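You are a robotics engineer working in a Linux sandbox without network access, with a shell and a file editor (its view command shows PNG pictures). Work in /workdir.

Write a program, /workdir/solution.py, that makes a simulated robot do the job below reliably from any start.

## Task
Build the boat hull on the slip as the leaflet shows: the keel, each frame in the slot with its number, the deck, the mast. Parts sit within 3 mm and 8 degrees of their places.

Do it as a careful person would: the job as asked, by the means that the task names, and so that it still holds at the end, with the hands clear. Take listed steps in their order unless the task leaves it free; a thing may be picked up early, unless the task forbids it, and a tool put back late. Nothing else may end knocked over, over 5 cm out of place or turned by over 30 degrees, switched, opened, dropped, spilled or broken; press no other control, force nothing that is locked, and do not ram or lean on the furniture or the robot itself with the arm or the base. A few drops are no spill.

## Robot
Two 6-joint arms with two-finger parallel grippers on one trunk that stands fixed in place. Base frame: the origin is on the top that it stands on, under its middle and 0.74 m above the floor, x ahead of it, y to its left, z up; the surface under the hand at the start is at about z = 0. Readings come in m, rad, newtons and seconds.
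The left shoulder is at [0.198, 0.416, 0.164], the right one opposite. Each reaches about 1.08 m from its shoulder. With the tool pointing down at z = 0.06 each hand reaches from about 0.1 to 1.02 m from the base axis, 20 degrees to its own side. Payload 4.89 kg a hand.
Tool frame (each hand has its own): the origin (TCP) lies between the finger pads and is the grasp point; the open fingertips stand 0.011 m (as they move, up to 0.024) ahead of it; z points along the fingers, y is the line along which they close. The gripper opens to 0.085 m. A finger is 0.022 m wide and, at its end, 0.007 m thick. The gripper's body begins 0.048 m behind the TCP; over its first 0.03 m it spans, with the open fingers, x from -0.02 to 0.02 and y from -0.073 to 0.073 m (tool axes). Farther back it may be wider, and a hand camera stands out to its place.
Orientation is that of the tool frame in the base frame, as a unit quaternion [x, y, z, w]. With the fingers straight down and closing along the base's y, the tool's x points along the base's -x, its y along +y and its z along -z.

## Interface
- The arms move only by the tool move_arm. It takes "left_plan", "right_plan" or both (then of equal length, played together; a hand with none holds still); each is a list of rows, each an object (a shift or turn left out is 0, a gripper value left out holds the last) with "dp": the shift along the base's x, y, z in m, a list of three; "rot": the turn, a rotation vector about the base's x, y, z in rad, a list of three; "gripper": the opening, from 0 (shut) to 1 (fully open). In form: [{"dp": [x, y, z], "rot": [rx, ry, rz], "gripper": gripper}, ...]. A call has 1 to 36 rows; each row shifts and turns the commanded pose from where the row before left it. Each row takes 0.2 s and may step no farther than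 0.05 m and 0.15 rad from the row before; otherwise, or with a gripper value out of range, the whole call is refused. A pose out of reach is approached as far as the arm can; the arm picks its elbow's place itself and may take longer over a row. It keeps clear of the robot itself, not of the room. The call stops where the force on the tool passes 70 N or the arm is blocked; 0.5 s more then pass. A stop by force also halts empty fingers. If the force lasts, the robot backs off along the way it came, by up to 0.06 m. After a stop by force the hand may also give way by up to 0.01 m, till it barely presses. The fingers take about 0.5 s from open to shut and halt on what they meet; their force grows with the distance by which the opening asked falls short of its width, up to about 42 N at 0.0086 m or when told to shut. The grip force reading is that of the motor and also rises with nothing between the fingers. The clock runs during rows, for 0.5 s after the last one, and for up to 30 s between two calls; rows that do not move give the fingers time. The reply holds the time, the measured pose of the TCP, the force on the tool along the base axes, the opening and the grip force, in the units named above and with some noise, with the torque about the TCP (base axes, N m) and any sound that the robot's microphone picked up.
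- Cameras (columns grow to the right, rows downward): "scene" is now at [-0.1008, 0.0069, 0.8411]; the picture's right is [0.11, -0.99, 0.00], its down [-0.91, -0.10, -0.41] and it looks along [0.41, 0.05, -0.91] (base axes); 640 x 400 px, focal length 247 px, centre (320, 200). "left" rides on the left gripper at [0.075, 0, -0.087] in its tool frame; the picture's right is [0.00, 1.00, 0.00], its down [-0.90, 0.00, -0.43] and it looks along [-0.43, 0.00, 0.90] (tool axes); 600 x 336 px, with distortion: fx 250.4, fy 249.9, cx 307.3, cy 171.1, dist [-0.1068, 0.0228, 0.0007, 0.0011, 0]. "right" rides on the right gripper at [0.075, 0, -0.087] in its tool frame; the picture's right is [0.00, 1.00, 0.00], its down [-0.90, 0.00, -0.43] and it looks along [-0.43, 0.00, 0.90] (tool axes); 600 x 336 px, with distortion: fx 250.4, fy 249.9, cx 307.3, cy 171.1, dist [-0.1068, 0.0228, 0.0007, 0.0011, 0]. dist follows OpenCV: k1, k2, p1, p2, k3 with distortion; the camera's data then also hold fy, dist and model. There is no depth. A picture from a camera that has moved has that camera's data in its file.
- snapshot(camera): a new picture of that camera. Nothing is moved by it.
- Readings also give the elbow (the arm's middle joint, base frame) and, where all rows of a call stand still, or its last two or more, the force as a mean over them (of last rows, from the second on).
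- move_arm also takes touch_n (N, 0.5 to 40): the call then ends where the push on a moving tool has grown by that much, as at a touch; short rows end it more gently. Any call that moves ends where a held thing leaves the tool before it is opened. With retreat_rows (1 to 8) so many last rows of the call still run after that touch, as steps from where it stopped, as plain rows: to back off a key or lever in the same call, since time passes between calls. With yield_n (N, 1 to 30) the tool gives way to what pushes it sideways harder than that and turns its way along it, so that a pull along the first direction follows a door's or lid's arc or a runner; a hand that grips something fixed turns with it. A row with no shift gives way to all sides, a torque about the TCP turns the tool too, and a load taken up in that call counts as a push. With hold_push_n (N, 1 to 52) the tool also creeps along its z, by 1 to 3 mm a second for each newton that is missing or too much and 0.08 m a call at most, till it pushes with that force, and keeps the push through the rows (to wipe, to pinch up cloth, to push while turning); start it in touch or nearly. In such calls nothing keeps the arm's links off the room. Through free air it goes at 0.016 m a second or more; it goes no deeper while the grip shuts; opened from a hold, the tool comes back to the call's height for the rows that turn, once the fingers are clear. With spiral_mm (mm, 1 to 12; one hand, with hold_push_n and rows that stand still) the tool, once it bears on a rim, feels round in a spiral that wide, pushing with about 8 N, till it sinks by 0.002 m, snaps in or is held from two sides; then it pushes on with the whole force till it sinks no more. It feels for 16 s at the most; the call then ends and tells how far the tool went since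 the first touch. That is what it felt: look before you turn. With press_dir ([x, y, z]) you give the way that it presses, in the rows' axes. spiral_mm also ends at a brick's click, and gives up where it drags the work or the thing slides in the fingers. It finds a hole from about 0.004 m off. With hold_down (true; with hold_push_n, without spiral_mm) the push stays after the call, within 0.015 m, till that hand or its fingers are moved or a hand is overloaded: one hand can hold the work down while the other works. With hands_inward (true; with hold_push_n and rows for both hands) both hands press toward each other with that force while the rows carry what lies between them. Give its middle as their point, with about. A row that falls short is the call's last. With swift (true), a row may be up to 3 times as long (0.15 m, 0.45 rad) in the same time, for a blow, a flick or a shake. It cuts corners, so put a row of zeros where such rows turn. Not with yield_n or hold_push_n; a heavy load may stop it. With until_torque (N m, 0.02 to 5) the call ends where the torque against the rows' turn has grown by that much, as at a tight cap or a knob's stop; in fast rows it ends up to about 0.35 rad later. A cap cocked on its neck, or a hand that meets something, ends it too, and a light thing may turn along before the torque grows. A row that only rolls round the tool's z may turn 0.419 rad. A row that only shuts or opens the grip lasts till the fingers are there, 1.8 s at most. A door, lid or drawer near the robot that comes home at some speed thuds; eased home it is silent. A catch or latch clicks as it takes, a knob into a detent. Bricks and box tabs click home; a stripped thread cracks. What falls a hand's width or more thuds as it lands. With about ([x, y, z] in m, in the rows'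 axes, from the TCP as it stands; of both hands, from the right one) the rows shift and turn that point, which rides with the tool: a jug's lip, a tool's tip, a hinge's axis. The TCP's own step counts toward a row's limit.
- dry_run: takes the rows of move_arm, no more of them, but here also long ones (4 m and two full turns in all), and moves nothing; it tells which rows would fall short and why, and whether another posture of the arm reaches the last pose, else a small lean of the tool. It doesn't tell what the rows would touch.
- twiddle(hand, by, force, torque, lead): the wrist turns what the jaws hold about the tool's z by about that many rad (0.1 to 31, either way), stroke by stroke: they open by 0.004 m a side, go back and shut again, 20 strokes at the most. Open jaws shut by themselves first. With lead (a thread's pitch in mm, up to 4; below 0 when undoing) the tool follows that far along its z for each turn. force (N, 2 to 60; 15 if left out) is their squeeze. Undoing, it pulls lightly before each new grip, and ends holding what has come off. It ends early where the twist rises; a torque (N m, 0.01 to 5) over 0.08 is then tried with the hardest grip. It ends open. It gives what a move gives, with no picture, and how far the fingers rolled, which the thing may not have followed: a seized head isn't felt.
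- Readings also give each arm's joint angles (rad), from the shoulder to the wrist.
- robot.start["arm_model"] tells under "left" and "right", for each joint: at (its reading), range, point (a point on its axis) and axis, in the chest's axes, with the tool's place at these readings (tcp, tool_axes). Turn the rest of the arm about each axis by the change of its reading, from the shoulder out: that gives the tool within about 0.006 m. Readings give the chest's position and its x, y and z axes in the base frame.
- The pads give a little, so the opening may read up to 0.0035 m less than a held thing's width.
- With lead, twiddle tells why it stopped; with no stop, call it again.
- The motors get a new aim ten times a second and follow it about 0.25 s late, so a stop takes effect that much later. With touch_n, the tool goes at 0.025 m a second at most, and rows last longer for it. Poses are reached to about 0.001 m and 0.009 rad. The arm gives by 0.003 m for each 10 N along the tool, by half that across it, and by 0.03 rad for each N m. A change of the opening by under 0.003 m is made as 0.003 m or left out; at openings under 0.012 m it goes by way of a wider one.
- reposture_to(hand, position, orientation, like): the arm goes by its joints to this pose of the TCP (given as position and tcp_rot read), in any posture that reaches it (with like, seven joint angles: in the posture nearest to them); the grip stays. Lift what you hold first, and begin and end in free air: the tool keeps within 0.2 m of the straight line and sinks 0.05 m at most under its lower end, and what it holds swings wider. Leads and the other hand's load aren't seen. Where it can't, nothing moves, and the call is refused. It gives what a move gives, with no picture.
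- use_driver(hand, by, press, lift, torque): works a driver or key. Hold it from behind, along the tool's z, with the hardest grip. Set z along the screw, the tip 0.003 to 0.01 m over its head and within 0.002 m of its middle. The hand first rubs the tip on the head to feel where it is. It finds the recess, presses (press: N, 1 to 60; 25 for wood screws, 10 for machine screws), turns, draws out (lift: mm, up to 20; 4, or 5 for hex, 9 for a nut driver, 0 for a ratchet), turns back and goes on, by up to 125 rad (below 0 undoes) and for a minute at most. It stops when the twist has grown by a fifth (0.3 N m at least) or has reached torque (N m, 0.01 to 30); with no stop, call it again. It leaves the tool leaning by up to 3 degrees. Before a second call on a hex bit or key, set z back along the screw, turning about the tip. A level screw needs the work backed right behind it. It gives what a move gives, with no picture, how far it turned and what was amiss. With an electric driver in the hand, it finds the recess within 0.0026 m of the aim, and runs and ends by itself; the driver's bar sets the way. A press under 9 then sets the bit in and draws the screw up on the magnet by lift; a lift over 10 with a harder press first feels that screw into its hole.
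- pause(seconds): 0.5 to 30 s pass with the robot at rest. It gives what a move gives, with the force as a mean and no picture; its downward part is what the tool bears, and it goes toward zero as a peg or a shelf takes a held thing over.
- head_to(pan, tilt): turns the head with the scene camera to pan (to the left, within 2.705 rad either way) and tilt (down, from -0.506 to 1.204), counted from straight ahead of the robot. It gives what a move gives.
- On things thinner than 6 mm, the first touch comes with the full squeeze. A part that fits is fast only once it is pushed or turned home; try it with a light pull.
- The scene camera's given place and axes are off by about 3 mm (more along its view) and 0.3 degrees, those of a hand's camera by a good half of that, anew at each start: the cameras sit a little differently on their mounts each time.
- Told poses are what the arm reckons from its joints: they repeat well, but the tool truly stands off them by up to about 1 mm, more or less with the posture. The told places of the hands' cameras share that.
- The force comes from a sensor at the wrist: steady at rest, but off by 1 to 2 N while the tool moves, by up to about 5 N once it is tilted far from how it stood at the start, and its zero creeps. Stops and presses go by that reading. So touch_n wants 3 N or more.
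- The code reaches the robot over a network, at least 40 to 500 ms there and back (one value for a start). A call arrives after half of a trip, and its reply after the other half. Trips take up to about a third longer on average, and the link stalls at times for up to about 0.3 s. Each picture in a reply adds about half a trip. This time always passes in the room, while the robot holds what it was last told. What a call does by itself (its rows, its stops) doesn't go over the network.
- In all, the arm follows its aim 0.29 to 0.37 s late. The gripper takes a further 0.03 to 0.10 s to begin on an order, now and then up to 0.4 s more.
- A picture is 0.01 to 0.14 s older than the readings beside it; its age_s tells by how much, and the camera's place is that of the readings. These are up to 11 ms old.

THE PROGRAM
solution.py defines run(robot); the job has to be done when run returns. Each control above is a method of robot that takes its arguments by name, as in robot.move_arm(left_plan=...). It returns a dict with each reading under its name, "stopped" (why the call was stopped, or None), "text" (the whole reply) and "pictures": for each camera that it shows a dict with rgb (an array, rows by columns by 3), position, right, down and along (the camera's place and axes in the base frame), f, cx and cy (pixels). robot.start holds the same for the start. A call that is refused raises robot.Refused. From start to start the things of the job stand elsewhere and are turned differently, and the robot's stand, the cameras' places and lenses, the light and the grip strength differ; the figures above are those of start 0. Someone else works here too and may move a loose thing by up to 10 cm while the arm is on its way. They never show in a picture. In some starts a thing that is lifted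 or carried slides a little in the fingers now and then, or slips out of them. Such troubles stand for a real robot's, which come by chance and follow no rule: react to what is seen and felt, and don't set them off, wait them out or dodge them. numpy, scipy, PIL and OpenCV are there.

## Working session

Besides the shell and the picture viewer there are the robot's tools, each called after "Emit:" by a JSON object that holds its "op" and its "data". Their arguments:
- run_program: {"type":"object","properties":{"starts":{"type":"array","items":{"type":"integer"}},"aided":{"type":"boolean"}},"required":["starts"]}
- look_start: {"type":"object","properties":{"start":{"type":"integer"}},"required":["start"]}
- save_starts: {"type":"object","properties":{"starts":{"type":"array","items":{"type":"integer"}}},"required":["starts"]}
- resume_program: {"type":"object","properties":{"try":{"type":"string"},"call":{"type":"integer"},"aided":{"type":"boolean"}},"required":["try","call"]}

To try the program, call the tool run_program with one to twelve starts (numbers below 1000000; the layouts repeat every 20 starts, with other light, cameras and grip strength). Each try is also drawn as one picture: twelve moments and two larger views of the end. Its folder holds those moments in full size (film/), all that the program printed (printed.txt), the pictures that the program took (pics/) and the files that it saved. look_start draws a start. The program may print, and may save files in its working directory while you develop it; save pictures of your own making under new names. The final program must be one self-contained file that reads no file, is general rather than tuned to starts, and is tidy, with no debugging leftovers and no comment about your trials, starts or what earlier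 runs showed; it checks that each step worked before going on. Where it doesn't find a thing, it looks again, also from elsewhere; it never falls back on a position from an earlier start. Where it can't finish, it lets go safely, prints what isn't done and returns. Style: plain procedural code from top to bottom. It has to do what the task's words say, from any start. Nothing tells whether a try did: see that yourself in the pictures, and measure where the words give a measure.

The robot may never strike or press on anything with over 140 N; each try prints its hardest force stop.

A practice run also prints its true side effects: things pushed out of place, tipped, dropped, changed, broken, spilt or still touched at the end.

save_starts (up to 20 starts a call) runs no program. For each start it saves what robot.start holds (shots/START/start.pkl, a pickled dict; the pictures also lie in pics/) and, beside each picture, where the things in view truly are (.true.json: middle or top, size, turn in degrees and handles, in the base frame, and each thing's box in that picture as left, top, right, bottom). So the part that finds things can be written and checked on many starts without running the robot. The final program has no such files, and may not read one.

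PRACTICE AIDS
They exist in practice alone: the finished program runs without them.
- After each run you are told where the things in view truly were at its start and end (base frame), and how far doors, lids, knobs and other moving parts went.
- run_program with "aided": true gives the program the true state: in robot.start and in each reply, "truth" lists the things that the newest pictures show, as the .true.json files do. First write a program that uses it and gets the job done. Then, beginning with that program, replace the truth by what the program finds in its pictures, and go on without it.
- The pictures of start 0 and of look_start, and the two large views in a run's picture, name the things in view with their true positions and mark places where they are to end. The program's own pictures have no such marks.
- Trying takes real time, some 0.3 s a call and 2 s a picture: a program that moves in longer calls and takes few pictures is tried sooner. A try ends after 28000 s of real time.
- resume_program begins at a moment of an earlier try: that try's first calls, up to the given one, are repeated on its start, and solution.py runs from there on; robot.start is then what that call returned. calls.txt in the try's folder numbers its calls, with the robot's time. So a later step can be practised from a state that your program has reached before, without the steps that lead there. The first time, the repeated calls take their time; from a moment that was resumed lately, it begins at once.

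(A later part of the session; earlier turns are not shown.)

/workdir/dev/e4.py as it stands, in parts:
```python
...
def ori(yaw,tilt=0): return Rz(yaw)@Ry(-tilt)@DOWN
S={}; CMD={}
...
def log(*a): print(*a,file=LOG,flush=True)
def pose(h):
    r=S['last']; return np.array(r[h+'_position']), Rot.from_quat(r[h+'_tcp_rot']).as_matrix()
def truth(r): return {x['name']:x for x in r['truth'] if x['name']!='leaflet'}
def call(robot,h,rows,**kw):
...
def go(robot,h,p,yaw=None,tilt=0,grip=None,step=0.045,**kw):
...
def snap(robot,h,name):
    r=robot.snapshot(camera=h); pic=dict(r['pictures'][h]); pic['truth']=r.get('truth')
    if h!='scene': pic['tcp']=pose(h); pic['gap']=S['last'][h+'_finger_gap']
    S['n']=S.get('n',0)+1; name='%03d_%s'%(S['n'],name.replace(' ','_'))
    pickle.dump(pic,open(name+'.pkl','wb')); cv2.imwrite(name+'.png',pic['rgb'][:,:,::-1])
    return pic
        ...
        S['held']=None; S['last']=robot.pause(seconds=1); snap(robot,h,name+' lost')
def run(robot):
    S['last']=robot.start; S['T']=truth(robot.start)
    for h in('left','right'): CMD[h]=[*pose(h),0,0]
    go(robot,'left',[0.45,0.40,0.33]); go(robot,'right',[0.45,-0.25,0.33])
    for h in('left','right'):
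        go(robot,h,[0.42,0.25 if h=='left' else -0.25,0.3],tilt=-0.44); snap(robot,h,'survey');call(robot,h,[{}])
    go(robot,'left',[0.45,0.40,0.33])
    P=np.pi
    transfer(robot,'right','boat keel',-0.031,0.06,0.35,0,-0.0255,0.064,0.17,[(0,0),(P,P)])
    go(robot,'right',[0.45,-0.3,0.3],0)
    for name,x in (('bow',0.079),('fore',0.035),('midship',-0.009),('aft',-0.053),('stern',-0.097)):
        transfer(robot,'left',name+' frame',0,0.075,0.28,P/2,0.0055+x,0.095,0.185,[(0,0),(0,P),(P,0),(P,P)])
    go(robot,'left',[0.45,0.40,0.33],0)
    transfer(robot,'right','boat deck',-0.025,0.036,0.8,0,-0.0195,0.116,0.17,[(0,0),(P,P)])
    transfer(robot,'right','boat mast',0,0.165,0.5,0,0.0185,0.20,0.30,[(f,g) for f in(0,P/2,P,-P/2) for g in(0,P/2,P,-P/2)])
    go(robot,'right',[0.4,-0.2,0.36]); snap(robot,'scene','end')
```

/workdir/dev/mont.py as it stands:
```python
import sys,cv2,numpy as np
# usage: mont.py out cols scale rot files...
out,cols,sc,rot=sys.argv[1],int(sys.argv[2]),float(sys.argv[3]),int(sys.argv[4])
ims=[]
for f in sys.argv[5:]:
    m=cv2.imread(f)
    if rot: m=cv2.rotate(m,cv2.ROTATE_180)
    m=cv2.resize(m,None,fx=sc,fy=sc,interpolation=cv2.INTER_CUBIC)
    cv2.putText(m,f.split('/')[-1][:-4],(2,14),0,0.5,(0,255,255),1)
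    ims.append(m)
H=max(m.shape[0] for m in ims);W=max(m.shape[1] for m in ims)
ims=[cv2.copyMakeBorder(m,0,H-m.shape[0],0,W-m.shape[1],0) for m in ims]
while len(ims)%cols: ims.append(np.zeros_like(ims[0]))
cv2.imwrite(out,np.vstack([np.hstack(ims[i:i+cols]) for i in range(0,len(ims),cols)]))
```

```bash
cd /workdir; for s in 19 0; do echo "#### $s"; head -48 runs/006_start$s/log.txt | cut -c1-210 | sed 's/the commanded pose is now the measured one//'; done
```

```text
#### 19
== boat keel [0.366, -0.214, 0.051] 0.0 0
    t 19.9 tcp [0.3347, -0.2144, 0.0596] inhand [-31.3   0.3   8.6] yaw 0.0 tilt 0 gap 0.006 28.9 F [0.1, -0.2, 0.6]
    t 21.3 tcp [0.3346, -0.2142, 0.0898] inhand [-31.4   0.1   8.7] yaw 0.0 tilt 0 gap 0.006 28.7 F [0.4, 0.4, -1.1]
    t 22.4 tcp [0.3348, -0.2145, 0.1698] inhand [-31.2   0.4   9.7] yaw 0.0 tilt 0 gap 0.006 28.7 F [0.2, 0.2, -0.8]
  STOP stopped in row 10 (right hand): the held thing left the tool;  | ['heard: thud']
  SOUND [('heard', 'thud')]
    t 25.2 tcp [0.3502, -0.0519, 0.1696] inhand [-49.7  34.5 146.6] yaw 56.0 tilt 93 gap 0.0 23.9 F [0.1, 0.3, -0.1]
== boat keel [0.398, -0.089, 0.023] -50.0 93
== bow frame [0.386, 0.321, 0.038] -62.0 0
    t 42.4 tcp [0.3857, 0.321, 0.0747] inhand [ 0.3 -0.6 36.7] yaw -0.0 tilt 0 gap 0.006 29.0 F [-0.4, 0.3, 0.7]
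    t 43.7 tcp [0.3852, 0.3209, 0.1048] inhand [ 0.2 -0.  36.8] yaw -0.0 tilt 0 gap 0.006 29.5 F [-0.3, 0.5, -0.7]
    t 44.9 tcp [0.3854, 0.3208, 0.1854] inhand [ 0.4 -0.3 37.4] yaw -0.0 tilt 0 gap 0.006 29.4 F [0.4, 0.5, -0.3]
    t 48.1 tcp [0.3276, -0.0807, 0.1847] inhand [ 0.8  0.5 36.7] yaw 0.0 tilt 0 gap 0.006 29.0 F [0.0, 0.9, 0.3]
    t 49.2 tcp [0.3277, -0.0796, 0.1347] inhand [-0.3 -0.3 36.7] yaw 0.0 tilt 0 gap 0.006 29.0 F [0.0, 0.5, 0.3]
  MOVED 51.9 boat keel [0.398, -0.089, 0.023] -50.0 -> [0.398, -0.09, 0.029] -50.0 79
    t 51.9 tcp [0.3277, -0.0802, 0.0972] inhand [ 0.8  0.1 37.2] yaw 0.0 tilt 0 gap 0.006 29.6 F [-1.8, 0.3, 10.8]
  end dz 2.2
  MOVED 53.4 boat keel [0.398, -0.09, 0.029] -50.0 -> [0.398, -0.089, 0.023] -50.0 93
    t 53.4 tcp [0.3277, -0.0802, 0.0972] inhand [59.5 15.3 85.1] yaw -73.0 tilt 104 gap 0.024 0.0 F [0.2, 0.3, 0.5]
  placed [ 69.  -59.3  12. ] 196.0 103
== fore frame [0.264, 0.256, 0.038] -62.0 0
    t 67.1 tcp [0.2636, 0.2558, 0.0751] inhand [ 0.4 -0.3 37.1] yaw -0.0 tilt 0 gap 0.006 29.1 F [0.4, 0.7, 1.0]
    t 68.4 tcp [0.2636, 0.2559, 0.1054] inhand [ 0.4 -0.3 37.4] yaw -0.0 tilt 0 gap 0.006 28.8 F [0.1, 0.5, -0.7]
    t 69.6 tcp [0.2638, 0.2557, 0.1852] inhand [ 0.2  0.5 37.2] yaw -0.0 tilt 0 gap 0.006 29.4 F [0.0, 0.0, -1.0]
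    t 72.1 tcp [0.3394, -0.0383, 0.1852] inhand [ 0.6  0.2 37.2] yaw 0.0 tilt 0 gap 0.006 29.3 F [-0.1, 1.2, -0.5]
    t 73.3 tcp [0.3395, -0.0383, 0.1352] inhand [-0.6 -0.5 37.2] yaw 0.0 tilt 0 gap 0.006 29.4 F [0.0, 0.9, 0.8]
  MOVED 76.0 boat keel [0.398, -0.089, 0.023] -50.0 -> [0.398, -0.089, 0.028] -50.0 90
    t 76.0 tcp [0.3394, -0.0377, 0.0976] inhand [ 0.3 -0.3 36.6] yaw 0.0 tilt 0 gap 0.006 29.1 F [-1.6, 2.8, 12.5]
  end dz 2.6
  MOVED 77.5 boat keel [0.398, -0.089, 0.028] -50.0 -> [0.399, -0.089, 0.023] -50.0 93
    t 77.5 tcp [0.3394, -0.0377, 0.0975] inhand [-10.1  -0.5  34.5] yaw 0.0 tilt 17 gap 0.024 0.1 F [0.4, 0.5, 0.4]
  MOVED 79.1 fore frame [0.349, -0.041, 0.063] -16.0 -> [0.343, -0.039, 0.063] -16.0 6
  placed [40.7  3.3 63. ] 90.0 6
== midship frame [0.426, 0.343, 0.038] -62.0 0
    t 91.4 tcp [0.4259, 0.343, 0.0752] inhand [-0.   0.1 37.2] yaw -0.0 tilt 0 gap 0.006 29.0 F [-0.2, 0.1, 0.6]
    t 92.7 tcp [0.426, 0.3429, 0.1051] inhand [ 0.1  0.  37.1] yaw -0.0 tilt 0 gap 0.006 29.1 F [0.0, 0.0, -0.8]
    t 93.9 tcp [0.4255, 0.3428, 0.1856] inhand [-0.1  0.6 37.6] yaw -0.0 tilt 0 gap 0.006 29.0 F [-0.2, 0.5, -0.9]
    t 96.5 tcp [0.3509, 0.0037, 0.1859] inhand [ 0.1  0.5 36.9] yaw 0.0 tilt 0 gap 0.006 28.4 F [-0.1, 0.5, -0.3]
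    t 97.6 tcp [0.3512, 0.004, 0.1353] inhand [ 0.2  0.1 37.3] yaw 0.0 tilt 0 gap 0.006 29.1 F [-0.1, 0.2, 0.8]
  MOVED 100.3 boat keel [0.399, -0.089, 0.023] -50.0 -> [0.398, -0.09, 0.028] -50.0 90
  MOVED 100.3 fore frame [0.343, -0.039, 0.063] -16.0 -> [0.34, -0.038, 0.061] -16.0 0
    t 100.3 tcp [0.3519, 0.0042, 0.0969] inhand [-0.2 -0.  36.9] yaw 0.0 tilt 0 gap 0.006 29.3 F [-0.2, 1.4, 8.4]
  end dz 1.9
  MOVED 101.8 boat keel [0.398, -0.09, 0.028] -50.0 -> [0.399, -0.09, 0.023] -50.0 93
  MOVED 101.8 fore frame [0.34, -0.038, 0.061] -16.0 -> [0.35, -0.041, 0.063] -16.0 19
    t 101.8 tcp [0.352, 0.0043, 0.0968] inhand [-36.   34.2  74.7] yaw -18.0 tilt 96 gap 0.024 0.0 F [0.4, 0.3, 0.3]
  MOVED 103.4 fore frame [0.35, -0.041, 0.063] -16.0 -> [0.343, -0.039, 0.063] -16.0 6
  placed [-37.4  36.1  22. ] 72.0 96
#### 0
== boat keel [0.311, -0.145, 0.051] -8.0 0
    t 21.2 tcp [0.2803, -0.1408, 0.0606] inhand [-30.   -0.1   9.5] yaw 0.0 tilt 0 gap 0.0059 40.6 F [-0.9, -0.1, 0.5]
    t 22.7 tcp [0.28, -0.1411, 0.0907] inhand [-30.3   0.2   9.6] yaw 0.0 tilt 0 gap 0.0059 40.3 F [-0.2, -0.2, -0.7]
    t 23.9 tcp [0.2801, -0.1412, 0.1703] inhand [-30.2   0.3   9.1] yaw 0.0 tilt 0 gap 0.0059 40.8 F [-0.3, 0.5, -0.7]
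    t 25.7 tcp [0.2298, 0.0456, 0.17] inhand [-31.4   0.2  16.9] yaw 0.0 tilt 3 gap 0.0059 40.3 F [0.4, -0.3, -1.1]
    t 26.7 tcp [0.2302, 0.0454, 0.1039] inhand [-31.1   0.5  16.8] yaw 0.0 tilt 3 gap 0.0059 40.3 F [0.0, -0.2, -0.3]
  STOP stopped in row 1 (right hand): the force on the tool changed by as much as was asked; the commanded pose now lies on the row's line, as far along as the tool got | []
    t 29.4 tcp [0.231, 0.0459, 0.0696] inhand [-30.9   0.1  14.9] yaw 0.0 tilt 0 gap 0.0059 40.5 F [-0.8, -1.0, 1.3]
  end dz 5.6
    t 30.4 tcp [0.2301, 0.0458, 0.0696] inhand [-31.9  -0.1  14.7] yaw 0.2 tilt 0 gap 0.03 0.0 F [-0.6, -0.4, -0.2]
  placed [ 6.3 -0.3 55. ] 0.0 0
== bow frame [0.35, 0.434, 0.038] -91.0 0
    t 46.3 tcp [0.3493, 0.4331, 0.0748] inhand [-0.9  0.4 36.8] yaw 0.0 tilt 0 gap 0.0059 41.0 F [-0.3, 0.0, 0.1]
    t 47.5 tcp [0.3497, 0.433, 0.1044] inhand [-1.  -0.2 36.4] yaw 0.0 tilt 0 gap 0.0059 40.8 F [-0.4, -0.1, -0.4]
    t 48.6 tcp [0.3496, 0.4336, 0.185] inhand [-1.4 -0.3 37. ] yaw 0.0 tilt 0 gap 0.0059 41.1 F [0.1, 0.0, -0.4]
    t 53.5 tcp [0.3331, 0.0844, 0.1844] inhand [-1.1 -0.5 36.4] yaw 0.0 tilt 0 gap 0.0059 41.2 F [0.0, 0.2, 0.0]
    t 54.6 tcp [0.3331, 0.0846, 0.1347] inhand [-1.3 -0.6 36.7] yaw 0.0 tilt 0 gap 0.0059 40.7 F [-0.6, -0.1, -0.1]
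    t 57.0 tcp [0.3331, 0.0851, 0.0945] inhand [-0.9 -0.4 36.5] yaw 0.0 tilt 0 gap 0.0059 40.8 F [-1.0, 1.0, 6.4]
  end dz -0.5
    t 58.5 tcp [0.3329, 0.0852, 0.0946] inhand [-1.1 -0.3 36.6] yaw 0.0 tilt 0 gap 0.0241 0.1 F [0.0, -0.2, -0.1]
  placed [84.1 -1.2 58. ] 90.0 0
== fore frame [0.212, 0.436, 0.038] -91.0 0
    t 72.2 tcp [0.23, 0.3823, 0.1654] inhand [-41.3  39.5 127.2] yaw 0.0 tilt 0 gap 0.0 33.8 F [0.1, 0.2, 0.0]
    t 73.5 tcp [0.2295, 0.3821, 0.1959] inhand [-41.7  39.2 157.7] yaw 0.0 tilt 0 gap 0.0 33.5 F [-0.2, -0.2, -0.5]
    t 74.5 tcp [0.2291, 0.3821, 0.2753] inhand [-41.4  39.  237.2] yaw 0.0 tilt 0 gap 0.0 34.0 F [-0.6, -0.3, -0.4]
    t 79.5 tcp [0.309, 0.0144, 0.275] inhand [ 415.8 -118.7  237.4] yaw -22.0 tilt 0 gap 0.0 33.5 F [-0.2, 0.1, -0.2]
    t 80.5 tcp [0.309, 0.0143, 0.2253] inhand [ 416.6 -117.2  187.3] yaw -22.0 tilt 0 gap 0.0 34.2 F [-0.3, -0.2, 0.2]
    t 83.0 tcp [0.3091, 0.0145, 0.1827] inhand [ 416.3 -117.7  144.4] yaw -22.0 tilt 0 gap 0.0 34.2 F [-0.2, -0.1, 0.1]
  end dz 87.7
    t 84.0 tcp [0.309, 0.0145, 0.1839] inhand [ 416.3 -117.6  145.6] yaw -22.0 tilt 0 gap 0.0241 0.0 F [-0.2, 0.0, -0.1]
  placed [ 97.3 370.7  38. ] -112.0 0
== midship frame [0.396, 0.434, 0.038] -91.0 0
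    t 98.6 tcp [0.4148, 0.3801, 0.1657] inhand [-41.1  40.  127.6] yaw 0.0 tilt 0 gap 0.0 34.3 F [-0.1, 0.2, 0.1]
    t 99.9 tcp [0.4142, 0.3799, 0.1957] inhand [-41.6  39.6 157.6] yaw 0.0 tilt 0 gap 0.0 33.7 F [-0.4, 0.2, -0.4]
    t 101.0 tcp [0.4139, 0.3798, 0.2756] inhand [-41.9  39.5 237.5] yaw 0.0 tilt 0 gap 0.0 33.9 F [-0.2, 0.0, -0.6]
    t 105.9 tcp [0.2696, -0.0005, 0.276] inhand [439.2 103.5 240.5] yaw -22.0 tilt 0 gap 0.0 34.1 F [-0.1, 0.3, -0.2]
    t 107.0 tcp [0.2695, -0.0001, 0.2255] inhand [438.9 105.8 189.2] yaw -22.0 tilt 0 gap 0.0 33.5 F [-0.2, 0.1, -0.1]
    t 109.4 tcp [0.27, -0.0, 0.1841] inhand [439.1 105.  147.3] yaw -22.0 tilt 0 gap 0.0 34.0 F [-0.3, 0.3, 0.0]
  end dz 89.1
    t 110.5 tcp [0.269, -0.0, 0.1838] inhand [439.2 106.  147. ] yaw -22.0 tilt 0 gap 0.0241 0.1 F [0.0, 0.4, -0.1]
  placed [268.4 302.9  38. ] -112.0 0
== aft frame [0.304, 0.435, 0.038] -91.0 0
    t 125.2 tcp [0.3222, 0.3825, 0.1655] inhand [-39.7  38.5 127.6] yaw 0.0 tilt 0 gap 0.0 33.9 F [-0.4, 0.2, 0.2]
    t 126.4 tcp [0.3218, 0.3822, 0.1959] inhand [-40.1  38.2 158. ] yaw 0.0 tilt 0 gap 0.0 33.8 F [0.0, 0.0, -0.6]
    t 127.5 tcp [0.322, 0.3823, 0.2755] inhand [-39.5  38.5 237.6] yaw 0.0 tilt 0 gap 0.0 34.0 F [0.2, 0.0, -0.1]
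    t 132.6 tcp [0.2277, -0.0147, 0.2758] inhand [452.1  52.4 239.6] yaw -22.0 tilt 0 gap 0.0 34.3 F [-0.4, 0.4, -0.2]
    t 133.7 tcp [0.2278, -0.015, 0.2258] inhand [452.7  52.2 189.6] yaw -22.0 tilt 0 gap 0.0 33.1 F [-0.4, 0.4, 0.2]
    t 136.1 tcp [0.2277, -0.0144, 0.1838] inhand [452.2  52.3 147.6] yaw -22.0 tilt 0 gap 0.0 34.0 F [-0.3, 0.3, 0.1]
```

```bash
cd /workdir; for s in 5 8; do echo "#### $s"; cat runs/006_start$s/log.txt | python3 -c "
import sys,re
prev=None
for l in sys.stdin:
    m=re.search(r'inhand \[(.*?)\] yaw (\S+) tilt (\d+)',l)
    if m:
        v=[float(x) for x in m[1].split()]+[float(m[3])]
        if prev and max(abs(a-b) for a,b in zip(v,prev))<1.9: continue
        prev=v
    elif l.startswith('=='): prev=None
    print(l.rstrip()[:150])
" | cut -c1-150; done; grep -n "" runs/006_start0/calls.txt | sed -n 48,62p; grep -c . runs/006_start0/log.txt; grep -A14 "boat deck \[" runs/006_start0/log.txt | grep -A16 "== boat deck"| cut -c1-150
```

```text
#### 5
== boat keel [0.366, -0.164, 0.051] 0.0 0
    t 26.4 tcp [0.3358, -0.1637, 0.0602] inhand [30.2  0.4  9.3] yaw 0.0 tilt 0 gap 0.0061 40.2 F [-0.5, -0.1, 0.6]
  STOP stopped in row 1 (right hand): the force on the tool changed by as much as was asked; the commanded pose now lies on the row's line, as far alo
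    t 37.7 tcp [0.332, 0.0948, 0.081] inhand [31.1  0.2 13.1] yaw 0.0 tilt 7 gap 0.0061 40.2 F [-4.3, -3.3, 2.7]
  end dz 17.0
  placed [ 7.8 -0.  68. ] 0.0 7
== bow frame [0.384, 0.37, 0.038] -63.0 0
    t 57.1 tcp [0.3844, 0.3706, 0.0755] inhand [-0.2 -0.7 37.5] yaw 0.0 tilt 0 gap 0.0061 40.7 F [-0.3, -0.3, 1.1]
  STOP stopped in row 1 (left hand): the force on the tool changed by as much as was asked; the commanded pose now lies on the row's line, as far alon
  end dz 24.9
    t 67.2 tcp [0.2493, 0.0251, 0.1199] inhand [-0.  -1.7 37.9] yaw 0.3 tilt 13 gap 0.0241 0.0 F [0.1, -0.3, 0.9]
  MOVED 68.7 bow frame [0.248, 0.024, 0.082] -50.0 -> [0.242, 0.02, 0.075] -50.0 56
  placed [93.7 -0.3 75. ] 90.0 56
== fore frame [0.26, 0.308, 0.038] -63.0 0
    t 81.7 tcp [0.26, 0.308, 0.0752] inhand [ 0.   0.  37.2] yaw 0.0 tilt 0 gap 0.0061 40.3 F [-0.6, -0.2, 0.5]
  STOP stopped in row 1 (left hand): the force on the tool changed by as much as was asked; the commanded pose now lies on the row's line, as far alon
  end dz 30.0
    t 91.2 tcp [0.2827, 0.0549, 0.125] inhand [-1.  -3.2 38. ] yaw -0.5 tilt 13 gap 0.0241 0.1 F [-0.2, 0.3, 0.5]
  MOVED 92.6 fore frame [0.281, 0.052, 0.087] -50.0 -> [0.276, 0.049, 0.082] -50.0 32
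  placed [49.  -0.7 82. ] 90.0 32
== midship frame [0.425, 0.39, 0.038] -63.0 0
    t 105.9 tcp [0.4247, 0.3901, 0.0753] inhand [-0.3  0.2 37.3] yaw 0.0 tilt 0 gap 0.0061 41.0 F [-0.5, 0.1, 0.4]
  STOP stopped in row 1 (left hand): the force on the tool changed by as much as was asked; the commanded pose now lies on the row's line, as far alon
  end dz 35.2
    t 115.4 tcp [0.3169, 0.0828, 0.1304] inhand [-0.1 -2.7 37.4] yaw 0.4 tilt 13 gap 0.0241 0.1 F [-0.5, -0.3, 0.0]
  MOVED 116.9 midship frame [0.315, 0.081, 0.093] -50.0 -> [0.306, 0.074, 0.084] -49.0 97
  placed [10.  -0.5 84. ] 91.0 97
== aft frame [0.342, 0.349, 0.038] -63.0 0
    t 129.2 tcp [0.3418, 0.3503, 0.0753] inhand [-1.3 -0.1 37.3] yaw 0.0 tilt 0 gap 0.0061 40.9 F [0.1, 0.2, 0.8]
  MOVED 135.4 boat keel [0.307, 0.074, 0.068] -140.0 -> [0.31, 0.076, 0.055] -140.0 0
  MOVED 135.4 bow frame [0.242, 0.02, 0.076] -50.0 -> [0.245, 0.022, 0.072] -50.0 49
  MOVED 135.4 fore frame [0.276, 0.048, 0.082] -50.0 -> [0.28, 0.052, 0.074] -50.0 21
  MOVED 135.4 midship frame [0.306, 0.074, 0.084] -49.0 -> [0.308, 0.075, 0.071] -49.0 90
  end dz 0.2
  placed [-48.3   0.   58. ] 90.0 0
== stern frame [0.301, 0.328, 0.038] -63.0 0
    t 153.8 tcp [0.3007, 0.3293, 0.0758] inhand [-1.2 -0.2 37.8] yaw 0.0 tilt 0 gap 0.0061 40.9 F [-0.6, -0.2, 0.9]
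  end dz 0.9
  placed [-92.3   0.4  58. ] 90.0 0
== boat deck [0.364, -0.257, 0.021] 180.0 0
    t 181.2 tcp [0.391, -0.2552, 0.0362] inhand [27.1  0.2 15. ] yaw 0.0 tilt 0 gap 0.0394 41.7 F [-0.9, 0.1, 3.0]
  STOP stopped in row 1 (right hand): the force on the tool changed by as much as was asked; the commanded pose now lies on the row's line, as far alo
    t 190.9 tcp [0.3315, 0.0957, 0.1235] inhand [27.1 -0.5 13.4] yaw 0.0 tilt 4 gap 0.0394 41.6 F [0.5, 0.7, 1.3]
  end dz 7.5
  placed [  3.6  -0.4 110. ] 0.0 4
== boat mast [0.239, -0.31, 0.099] -90.0 0
    t 208.6 tcp [0.238, -0.3117, 0.1648] inhand [ 1.6 -0.3 65.8] yaw 0.0 tilt 0 gap 0.0088 42.2 F [-0.3, 0.1, 0.0]
  STOP stopped in row 1 (right hand): the force on the tool changed by as much as was asked; the commanded pose now lies on the row's line, as far alo
  end dz 59.0
    t 219.9 tcp [0.2994, 0.0657, 0.2587] inhand [-85.7  -0.6 135.8] yaw 70.6 tilt 94 gap 0.0422 0.1 F [0.3, 0.3, -0.1]
  MOVED 221.0 boat mast [0.365, 0.121, 0.123] -69.0 -> [0.365, 0.121, 0.123] -72.0 94
  placed [-65.4   1.4 123. ] 68.0 94
#### 8
== boat keel [0.335, -0.16, 0.051] 2.0 0
    t 21.0 tcp [0.3041, -0.1613, 0.0598] inhand [-31.    0.2   8.7] yaw 0.0 tilt 0 gap 0.0061 32.6 F [0.6, -0.7, 0.9]
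  end dz -0.3
  placed [ 5.8  0.5 55. ] 0.0 0
== bow frame [0.406, 0.362, 0.038] -102.0 0
    t 48.2 tcp [0.4058, 0.3615, 0.0753] inhand [-0.4  0.  37.3] yaw 0.0 tilt 0 gap 0.0061 33.3 F [0.0, -0.2, 0.5]
  end dz 0.1
  placed [84.4 -0.5 58. ] -90.0 0
== fore frame [0.271, 0.391, 0.038] -102.0 0
    t 72.6 tcp [0.2704, 0.3903, 0.0759] inhand [-0.9 -0.4 37.9] yaw 0.0 tilt 0 gap 0.0061 33.2 F [0.3, -0.1, 0.7]
  end dz 0.5
  placed [40.2  0.8 58. ] -90.0 0
== midship frame [0.451, 0.353, 0.038] -102.0 0
    t 98.1 tcp [0.45, 0.3518, 0.0757] inhand [-1.2  0.4 37.7] yaw 0.0 tilt 0 gap 0.0061 32.3 F [-0.5, -0.2, 0.3]
    t 103.0 tcp [0.3261, 0.076, 0.1855] inhand [-1.3 -0.3 43.5] yaw 0.0 tilt 0 gap 0.0061 33.3 F [0.2, 0.3, -0.3]
  STOP stopped in row 1 (left hand): the force on the tool changed by as much as was asked; the commanded pose now lies on the row's line, as far alon
  end dz 6.5
  placed [-3.6 -0.1 58. ] -90.0 0
== aft frame [0.361, 0.372, 0.038] -102.0 0
    t 121.5 tcp [0.3604, 0.3712, 0.0747] inhand [-0.8  0.6 36.7] yaw 0.0 tilt 0 gap 0.0061 33.3 F [0.0, -0.1, 0.9]
  end dz -0.2
  placed [-47.8   1.1  58. ] -90.0 0
== stern frame [0.316, 0.382, 0.038] -102.0 0
    t 145.1 tcp [0.3156, 0.3817, 0.0755] inhand [-0.5 -0.2 37.5] yaw 0.0 tilt 0 gap 0.0061 33.5 F [0.0, 0.2, 0.2]
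  end dz 0.4
  placed [-91.6   0.2  58. ] -90.0 0
== boat deck [0.386, -0.341, 0.019] -42.0 4
    t 171.9 tcp [0.3674, -0.3249, 0.0362] inhand [-24.7   0.5  17.1] yaw 0.0 tilt 4 gap 0.0397 33.5 F [0.7, -1.0, 0.2]
    t 174.8 tcp [0.3672, -0.3247, 0.1697] inhand [-25.    0.4  23.6] yaw 0.0 tilt 3 gap 0.0397 33.5 F [0.2, -0.8, -0.9]
    t 177.9 tcp [0.3142, 0.0865, 0.1699] inhand [-24.5  -0.   26.9] yaw 0.0 tilt 3 gap 0.04 34.0 F [0.5, -1.4, -0.7]
  STOP stopped in row 1 (right hand): the force on the tool changed by as much as was asked; the commanded pose now lies on the row's line, as far alo
    t 181.6 tcp [0.3151, 0.0874, 0.1256] inhand [-26.   -0.2  24.5] yaw 0.0 tilt 1 gap 0.0397 33.8 F [0.9, -0.7, 0.8]
  end dz 9.6
  placed [  5.8   0.5 101. ] 0.0 0
== boat mast [0.213, -0.31, 0.099] -88.0 0
    t 198.6 tcp [0.2129, -0.3103, 0.1803] inhand [ 0.5  0.1 81.3] yaw 0.0 tilt 0 gap 0.0084 33.6 F [0.3, -0.5, 1.1]
  end dz 16.3
  placed [ 1.86e+01 -1.00e-01  1.35e+02] 89.0 0
48:48 54.6 s move_arm
49:49 54.7 s snapshot
50:50 57.0 s move_arm
51:51 58.5 s move_arm
52:52 60.0 s move_arm
53:53 60.0 s snapshot
54:54 60.9 s move_arm
55:55 61.0 s snapshot
56:56 61.9 s move_arm
57:57 62.8 s move_arm
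58:58 67.1 s move_arm
59:59 67.2 s snapshot
60:60 68.5 s move_arm
61:61 68.5 s snapshot
62:62 69.4 s move_arm
98
== boat deck [0.296, -0.236, 0.021] 172.0 0
    t 178.9 tcp [0.3204, -0.2399, 0.0359] inhand [24.4 -0.5 15.2] yaw 0.0 tilt 0 gap 0.0396 42.0 F [-0.8, -0.3, 0.0]
    t 180.1 tcp [0.3204, -0.2399, 0.0661] inhand [24.5  0.5 15.5] yaw 0.0 tilt 0 gap 0.0396 41.7 F [-0.4, -0.1, -1.0]
    t 181.4 tcp [0.3199, -0.2401, 0.17] inhand [24.   0.8 15.3] yaw 0.0 tilt 0 gap 0.0396 42.0 F [-0.2, -0.1, -1.6]
  MOVED 187.7 boat mast [0.165, -0.272, 0.099] -98.0 -> [0.162, -0.273, 0.099] -107.0 5
  MOVED 187.7 keel and deck board [0.301, -0.21, 0.017] -98.0 -> [0.3, -0.213, 0.017] -96.0 0
    t 187.7 tcp [0.2364, 0.0486, 0.1701] inhand [25.2 -0.2 15.5] yaw 0.0 tilt 0 gap 0.0396 41.4 F [0.2, -0.7, -1.1]
    t 188.6 tcp [0.2365, 0.0488, 0.1559] inhand [25.  -0.1 15.3] yaw 0.0 tilt 0 gap 0.0396 42.0 F [-0.1, -0.5, -1.0]
  STOP stopped in row 1 (right hand): the force on the tool changed by as much as was asked; the commanded pose now lies on the row's line, as far alo
    t 191.1 tcp [0.2369, 0.0489, 0.123] inhand [24.5 -0.1 15.5] yaw 0.0 tilt 1 gap 0.0396 41.1 F [-0.3, -0.5, 1.4]
  end dz 7.0
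    t 192.2 tcp [0.2368, 0.0487, 0.123] inhand [23.7 -3.  18.2] yaw -0.1 tilt 10 gap 0.0684 0.1 F [-1.0, -0.7, 0.1]
  placed [  5.5   3.2 105. ] 0.0 10
== boat mast [0.162, -0.273, 0.099] -107.0 5
  STOP stopped in row 16 (right hand): the arm was blocked; the commanded pose is now the measured one | ['the right forearm leant on something, up to
```

View /workdir/runs/006_start0/film.png

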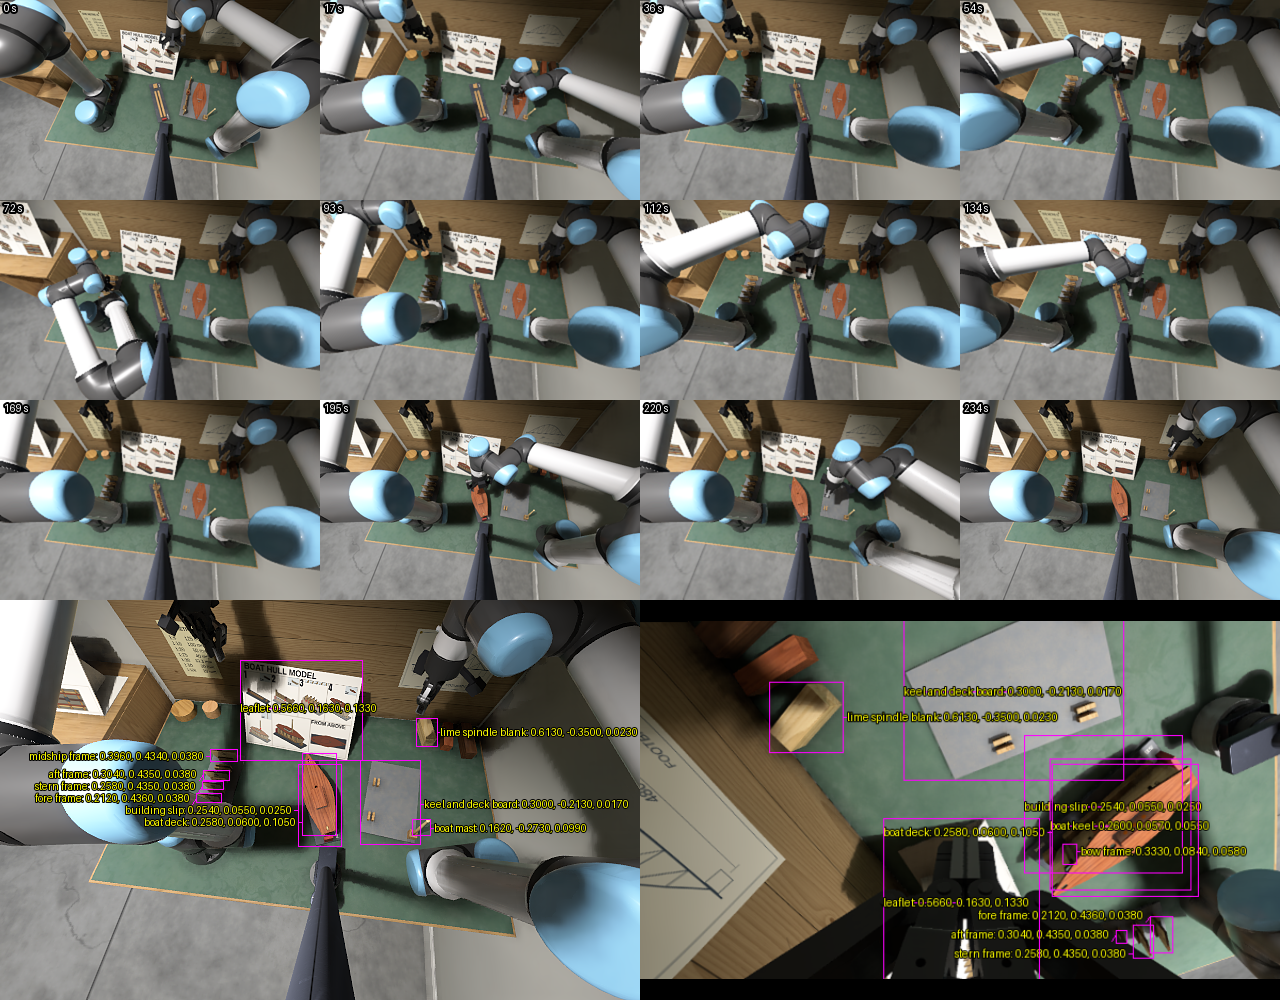

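```bash
cd /workdir; grep STOP runs/006_start0/log.txt | tail -4 | cut -c1-420; tail -12 runs/006_start0/log.txt | cut -c1-120; python3 - <<'EOF'
s=open('/workdir/dev/e4.py').read()
s=s[:s.index('def run(robot)')]+'''
def dry(robot,h,p,R,tag):
    p0,R0=CMD[h][:2]
    r=robot.dry_run(**{h+'_plan':[{'dp':list(map(float,np.array(p)-p0)),'rot':list(map(float,Rot.from_matrix(R@R0.T).as_rotvec()))}]})
    log(tag,{k:v for k,v in r.items() if k not in('truth','pictures')})
def run(robot):
    S['last']=robot.start; S['T']=truth(robot.start)
    for h in('left','right'): CMD[h]=[*pose(h),0,0]
    go(robot,'left',[0.45,0.40,0.33]); go(robot,'right',[0.45,-0.25,0.33])
    for pan,tilt in((-1.57,0.7),(1.57,0.7),(-2.5,0.7),(2.5,0.7)):
        robot.head_to(pan=pan,tilt=tilt); snap(robot,'scene','head')
    robot.head_to(pan=0,tilt=1.1)
    dry(robot,'left',[0.4,0.4,0.1],ori(0),'ok')
    dry(robot,'left',[0.212,0.436,0.075],ori(-1.59),'fore-')
    dry(robot,'left',[0.212,0.436,0.075],ori(1.55),'fore+')
    dry(robot,'left',[0.212,0.436,0.075],ori(1.55,-0.4),'fore+ lean')
    dry(robot,'left',[0.212,0.436,0.075],ori(1.55,0.4),'fore+ lean2')
    dry(robot,'left',[0.258,0.436,0.075],ori(1.55),'stern')
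    dry(robot,'right',[0.165,-0.272,0.165],ori(0),'mast')
    dry(robot,'right',[0.45,0.39,0.33],ori(0),'meet')
    dry(robot,'right',[0.45,-0.25,0.33],ori(-3.0),'yaw')
    h='right'
    go(robot,h,[0.35,-0.1,0.15])
    for d,w in(([0.0002,0,0],[0,0,0]),([0,0.0002,0],[0,0,0]),([0,0,0],[0,0,0.0015])):
        for sg in(1,-1):
            o=[]
            for i in range(10):
                r=call(robot,h,[{'dp':[sg*x for x in d],'rot':[sg*x for x in w]}])
                if any(w):
                    c=robot.snapshot(camera=h)['pictures'][h]; o.append(round(float(-c['right'][0]*1000),1))
                else: o.append(tuple(float(x) for x in np.round((pose(h)[0]-[0.35,-0.1,0.15])*1000,1)))
            log(d,w,sg,o)
'''
open('/workdir/solution.py','w').write(s)
EOF
```

```text
  STOP stopped in row 2 (right hand): the arm was blocked (forearm on something outside); the commanded pose is now the measured one | ['the right forearm leant on something, up to 60 N']
  STOP stopped in row 3 (right hand): the arm was blocked; the commanded pose is now the measured one | ['the right forearm leant on something, up to 39 N']
  STOP stopped in row 3 (right hand): the arm was blocked (forearm on something outside); the commanded pose is now the measured one | ['the right forearm leant on something, up to 45 N']
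  STOP stopped in row 3 (right hand): the arm was blocked (forearm on something outside); the commanded pose is now the measured one | ['the right forearm leant on something, up to 79 N']
  STOP stopped in row 3 (right hand): the arm was blocked (forearm on something outside); the commanded pose is now the 
    t 216.6 tcp [0.2009, -0.1179, 0.2569] inhand [157.7 -12.6 159.6] yaw 1.2 tilt 5 gap 0.0 22.6 F [-0.4, -0.3, -0.4]
  STOP stopped in row 4 (right hand): the arm was blocked (forearm on something outside); the commanded pose is now the 
    t 218.7 tcp [0.2022, -0.1053, 0.2721] inhand [170.4 -15.8 174.4] yaw 1.2 tilt 5 gap 0.0 21.9 F [-0.9, -0.4, 0.1]
== boat mast [0.162, -0.273, 0.099] -107.0 5
  STOP stopped in row 3 (right hand): the arm was blocked; the commanded pose is now the measured one | ['the right fore
  STOP stopped in row 2 (right hand): the arm was blocked (forearm on something outside); the commanded pose is now the 
  STOP stopped in row 3 (right hand): the arm was blocked; the commanded pose is now the measured one | ['the right fore
  STOP stopped in row 3 (right hand): the arm was blocked (forearm on something outside); the commanded pose is now the 
    t 228.1 tcp [0.2013, -0.1176, 0.2575] inhand [153.5 -41.3 159.8] yaw 11.8 tilt 5 gap 0.0 29.3 F [-0.3, 0.0, 0.1]
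  STOP stopped in row 3 (right hand): the arm was blocked (forearm on something outside); the commanded pose is now the 
    t 230.1 tcp [0.2024, -0.1052, 0.2762] inhand [164.6 -46.8 178.6] yaw 11.8 tilt 5 gap 0.0 29.8 F [-0.6, 0.1, 0.0]
```

Emit:
{"op": "run_program", "data": {"starts": [0], "aided": true}}

```text
start 0: the program ran to its end; ended at 78 s after 101 calls; force stops 0; side effects: none; picture: runs/007_start0/film.png
truly, at the start (base frame, m): building slip middle [0.254, 0.055, 0.025], turned 21.0 degrees; boat keel middle [0.311, -0.145, 0.051], turned -8.0 degrees; bow frame middle [0.35, 0.434, 0.038], turned -91.0 degrees; fore frame middle [0.212, 0.436, 0.038], turned -91.0 degrees; midship frame middle [0.396, 0.434, 0.038], turned -91.0 degrees; aft frame middle [0.304, 0.435, 0.038], turned -91.0 degrees; stern frame middle [0.258, 0.435, 0.038], turned -91.0 degrees; boat deck middle [0.296, -0.236, 0.021], turned 172.0 degrees; boat mast middle [0.165, -0.272, 0.099], turned -98.0 degrees; leaflet middle [0.566, 0.163, 0.133], turned -95.0 degrees; leaflet middle [0.519, 1.035, 0.303], turned -90.0 degrees; keel and deck board middle [0.301, -0.21, 0.017], turned -98.0 degrees
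truly, at the end (base frame, m): building slip middle [0.254, 0.055, 0.025], turned 21.0 degrees; boat keel middle [0.311, -0.145, 0.051], turned -8.0 degrees; bow frame middle [0.35, 0.434, 0.038], turned -91.0 degrees; fore frame middle [0.212, 0.436, 0.038], turned -91.0 degrees; midship frame middle [0.396, 0.434, 0.038], turned -91.0 degrees; aft frame middle [0.304, 0.435, 0.038], turned -91.0 degrees; stern frame middle [0.258, 0.435, 0.038], turned -91.0 degrees; boat deck middle [0.296, -0.236, 0.021], turned 172.0 degrees; boat mast middle [0.165, -0.272, 0.099], turned -98.0 degrees; keel and deck board middle [0.301, -0.21, 0.017], turned -98.0 degrees; leaflet middle [0.566, 0.163, 0.133], turned -95.0 degrees; frame rack board middle [0.304, 0.435, 0.016], turned -91.0 degrees; lime spindle blank middle [0.613, -0.35, 0.023], turned -169.0 degrees; pear bowl blank middle [0.63, 0.565, 0.021], turned -171.0 degrees; cherry spindle blank middle [0.605, -0.435, 0.018], turned 174.0 degrees
```

```bash
cd /workdir; R=runs/007_start0; cut -c1-900 $R/log.txt; python3 dev/mont.py tmp/a.png 2 1.2 0 $R/00?_head.png
```

```text
ok {'stopped': None, 'text': 'every row is in reach', 'every row is in reach': ''}
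fore- {'stopped': None, 'text': "left hand would fall short: row 1 (row 1: the arm would meet the robot's body; short by 0.085 m and 0.401 rad; no clear posture reaches the last pose from here; it does with the tool turned by [0.0, 0.262, 0.0] rad about the base axes)", 'left hand would fall short': "row 1 (row 1: the arm would meet the robot's body; short by 0.085 m and 0.401 rad; no clear posture reaches the last pose from here; it does with the tool turned by [0.0, 0.262, 0.0] rad about the base axes)"}
fore+ {'stopped': None, 'text': "left hand would fall short: row 1 (row 1: the arm would meet the robot's body; short by 0.078 m and 0.349 rad; no clear posture reaches the last pose from here; it does with the tool turned by [0.017, 0.524, 0.0] rad about the base axes)", 'left hand would fall short': "row 1 (row 1: the arm would meet the robot's body; short by 0.078 m and 0.349 rad; no clear posture reaches the last pose from here; it does with the tool turned by [0.017, 0.524, 0.0] rad about the base axes)"}
fore+ lean {'stopped': None, 'text': "left hand would fall short: row 1 (row 1: the arm would meet the robot's body; short by 0.065 m and 0.297 rad; no clear posture reaches the last pose from here; it does with the tool turned by [-0.367, 0.349, -0.14] rad about the base axes)", 'left hand would fall short': "row 1 (row 1: the arm would meet the robot's body; short by 0.065 m and 0.297 rad; no clear posture reaches the last pose from here; it does with the tool turned by [-0.367, 0.349, -0.14] rad about the base axes)"}
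fore+ lean2 {'stopped': None, 'text': "left hand would fall short: row 1 (row 1: the arm would meet the robot's body; short by 0.048 m and 0.209 rad; no clear posture reaches the last pose from here; it does with the tool turned by [-0.367, 0.349, 0.14] rad about the base axes)", 'left hand would fall short': "row 1 (row 1: the arm would meet the robot's body; short by 0.048 m and 0.209 rad; no clear posture reaches the last pose from here; it does with the tool turned by [-0.367, 0.349, 0.14] rad about the base axes)"}
stern {'stopped': None, 'text': "left hand would fall short: row 1 (row 1: the arm would meet the robot's body; short by 0.006 m and 0.035 rad; no clear posture reaches the last pose from here; it does with the tool turned by [-0.175, 0.192, 0.0] rad about the base axes)", 'left hand would fall short': "row 1 (row 1: the arm would meet the robot's body; short by 0.006 m and 0.035 rad; no clear posture reaches the last pose from here; it does with the tool turned by [-0.175, 0.192, 0.0] rad about the base axes)"}
mast {'stopped': None, 'text': 'every row is in reach', 'every row is in reach': ''}
meet {'stopped': None, 'text': 'right hand would fall short: row 1 (row 1: joint 3 at its end (1 is at the shoulder); short by 0.088 m and 0.0 rad; no clear posture reaches the last pose from here)', 'right hand would fall short': 'row 1 (row 1: joint 3 at its end (1 is at the shoulder); short by 0.088 m and 0.0 rad; no clear posture reaches the last pose from here)'}
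yaw {'stopped': None, 'text': 'every row is in reach', 'every row is in reach': ''}
[0.0002, 0, 0] [0, 0, 0] 1 [(-0.3, 0.1, 0.4), (0.5, 0.1, 0.4), (0.5, 0.1, 0.4), (0.5, 0.1, 0.4), (0.5, 0.1, 0.4), (0.5, 0.1, 0.4), (1.7, 0.3, 0.2), (1.7, 0.3, 0.3), (1.7, 0.3, 0.2), (1.7, 0.3, 0.2)]
[0.0002, 0, 0] [0, 0, 0] -1 [(1.7, 0.3, 0.2), (1.7, 0.3, 0.2), (1.7, 0.3, 0.3), (1.7, 0.3, 0.3), (0.8, 0.2, 0.2), (0.8, 0.2, 0.2), (0.8, 0.2, 0.2), (0.8, 0.2, 0.2), (0.8, 0.2, 0.2), (-0.4, 0.3, 0.3)]
[0, 0.0002, 0] [0, 0, 0] 1 [(-0.4, 0.3, 0.3), (-0.4, 0.3, 0.3), (-0.4, 0.3, 0.3), (-0.4, 0.3, 0.3), (-0.3, 1.1, 0.3), (-0.3, 1.1, 0.3), (-0.3, 1.1, 0.3), (-0.3, 1.1, 0.3), (-0.3, 2.4, 0.3), (-0.3, 2.4, 0.3)]
[0, 0.0002, 0] [0, 0, 0] -1 [(-0.3, 2.4, 0.3), (-0.3, 2.4, 0.3), (-0.5, 1.2, 0.2), (-0.5, 1.2, 0.1), (-0.5, 1.2, 0.1), (-0.5, 1.2, 0.1), (-0.5, 1.2, 0.1), (-0.2, 0.2, 0.2), (-0.2, 0.2, 0.2), (-0.2, 0.2, 0.2)]
[0, 0, 0] [0, 0, 0.0015] 1 [0.6, 0.6, 0.6, 9.4, 9.5, 9.5, 9.5, 9.5, 9.5, 18.4]
[0, 0, 0] [0, 0, 0.0015] -1 [18.2, 18.3, 9.2, 9.3, 9.3, 9.3, 9.3, 0.9, 0.7, 0.7]
```

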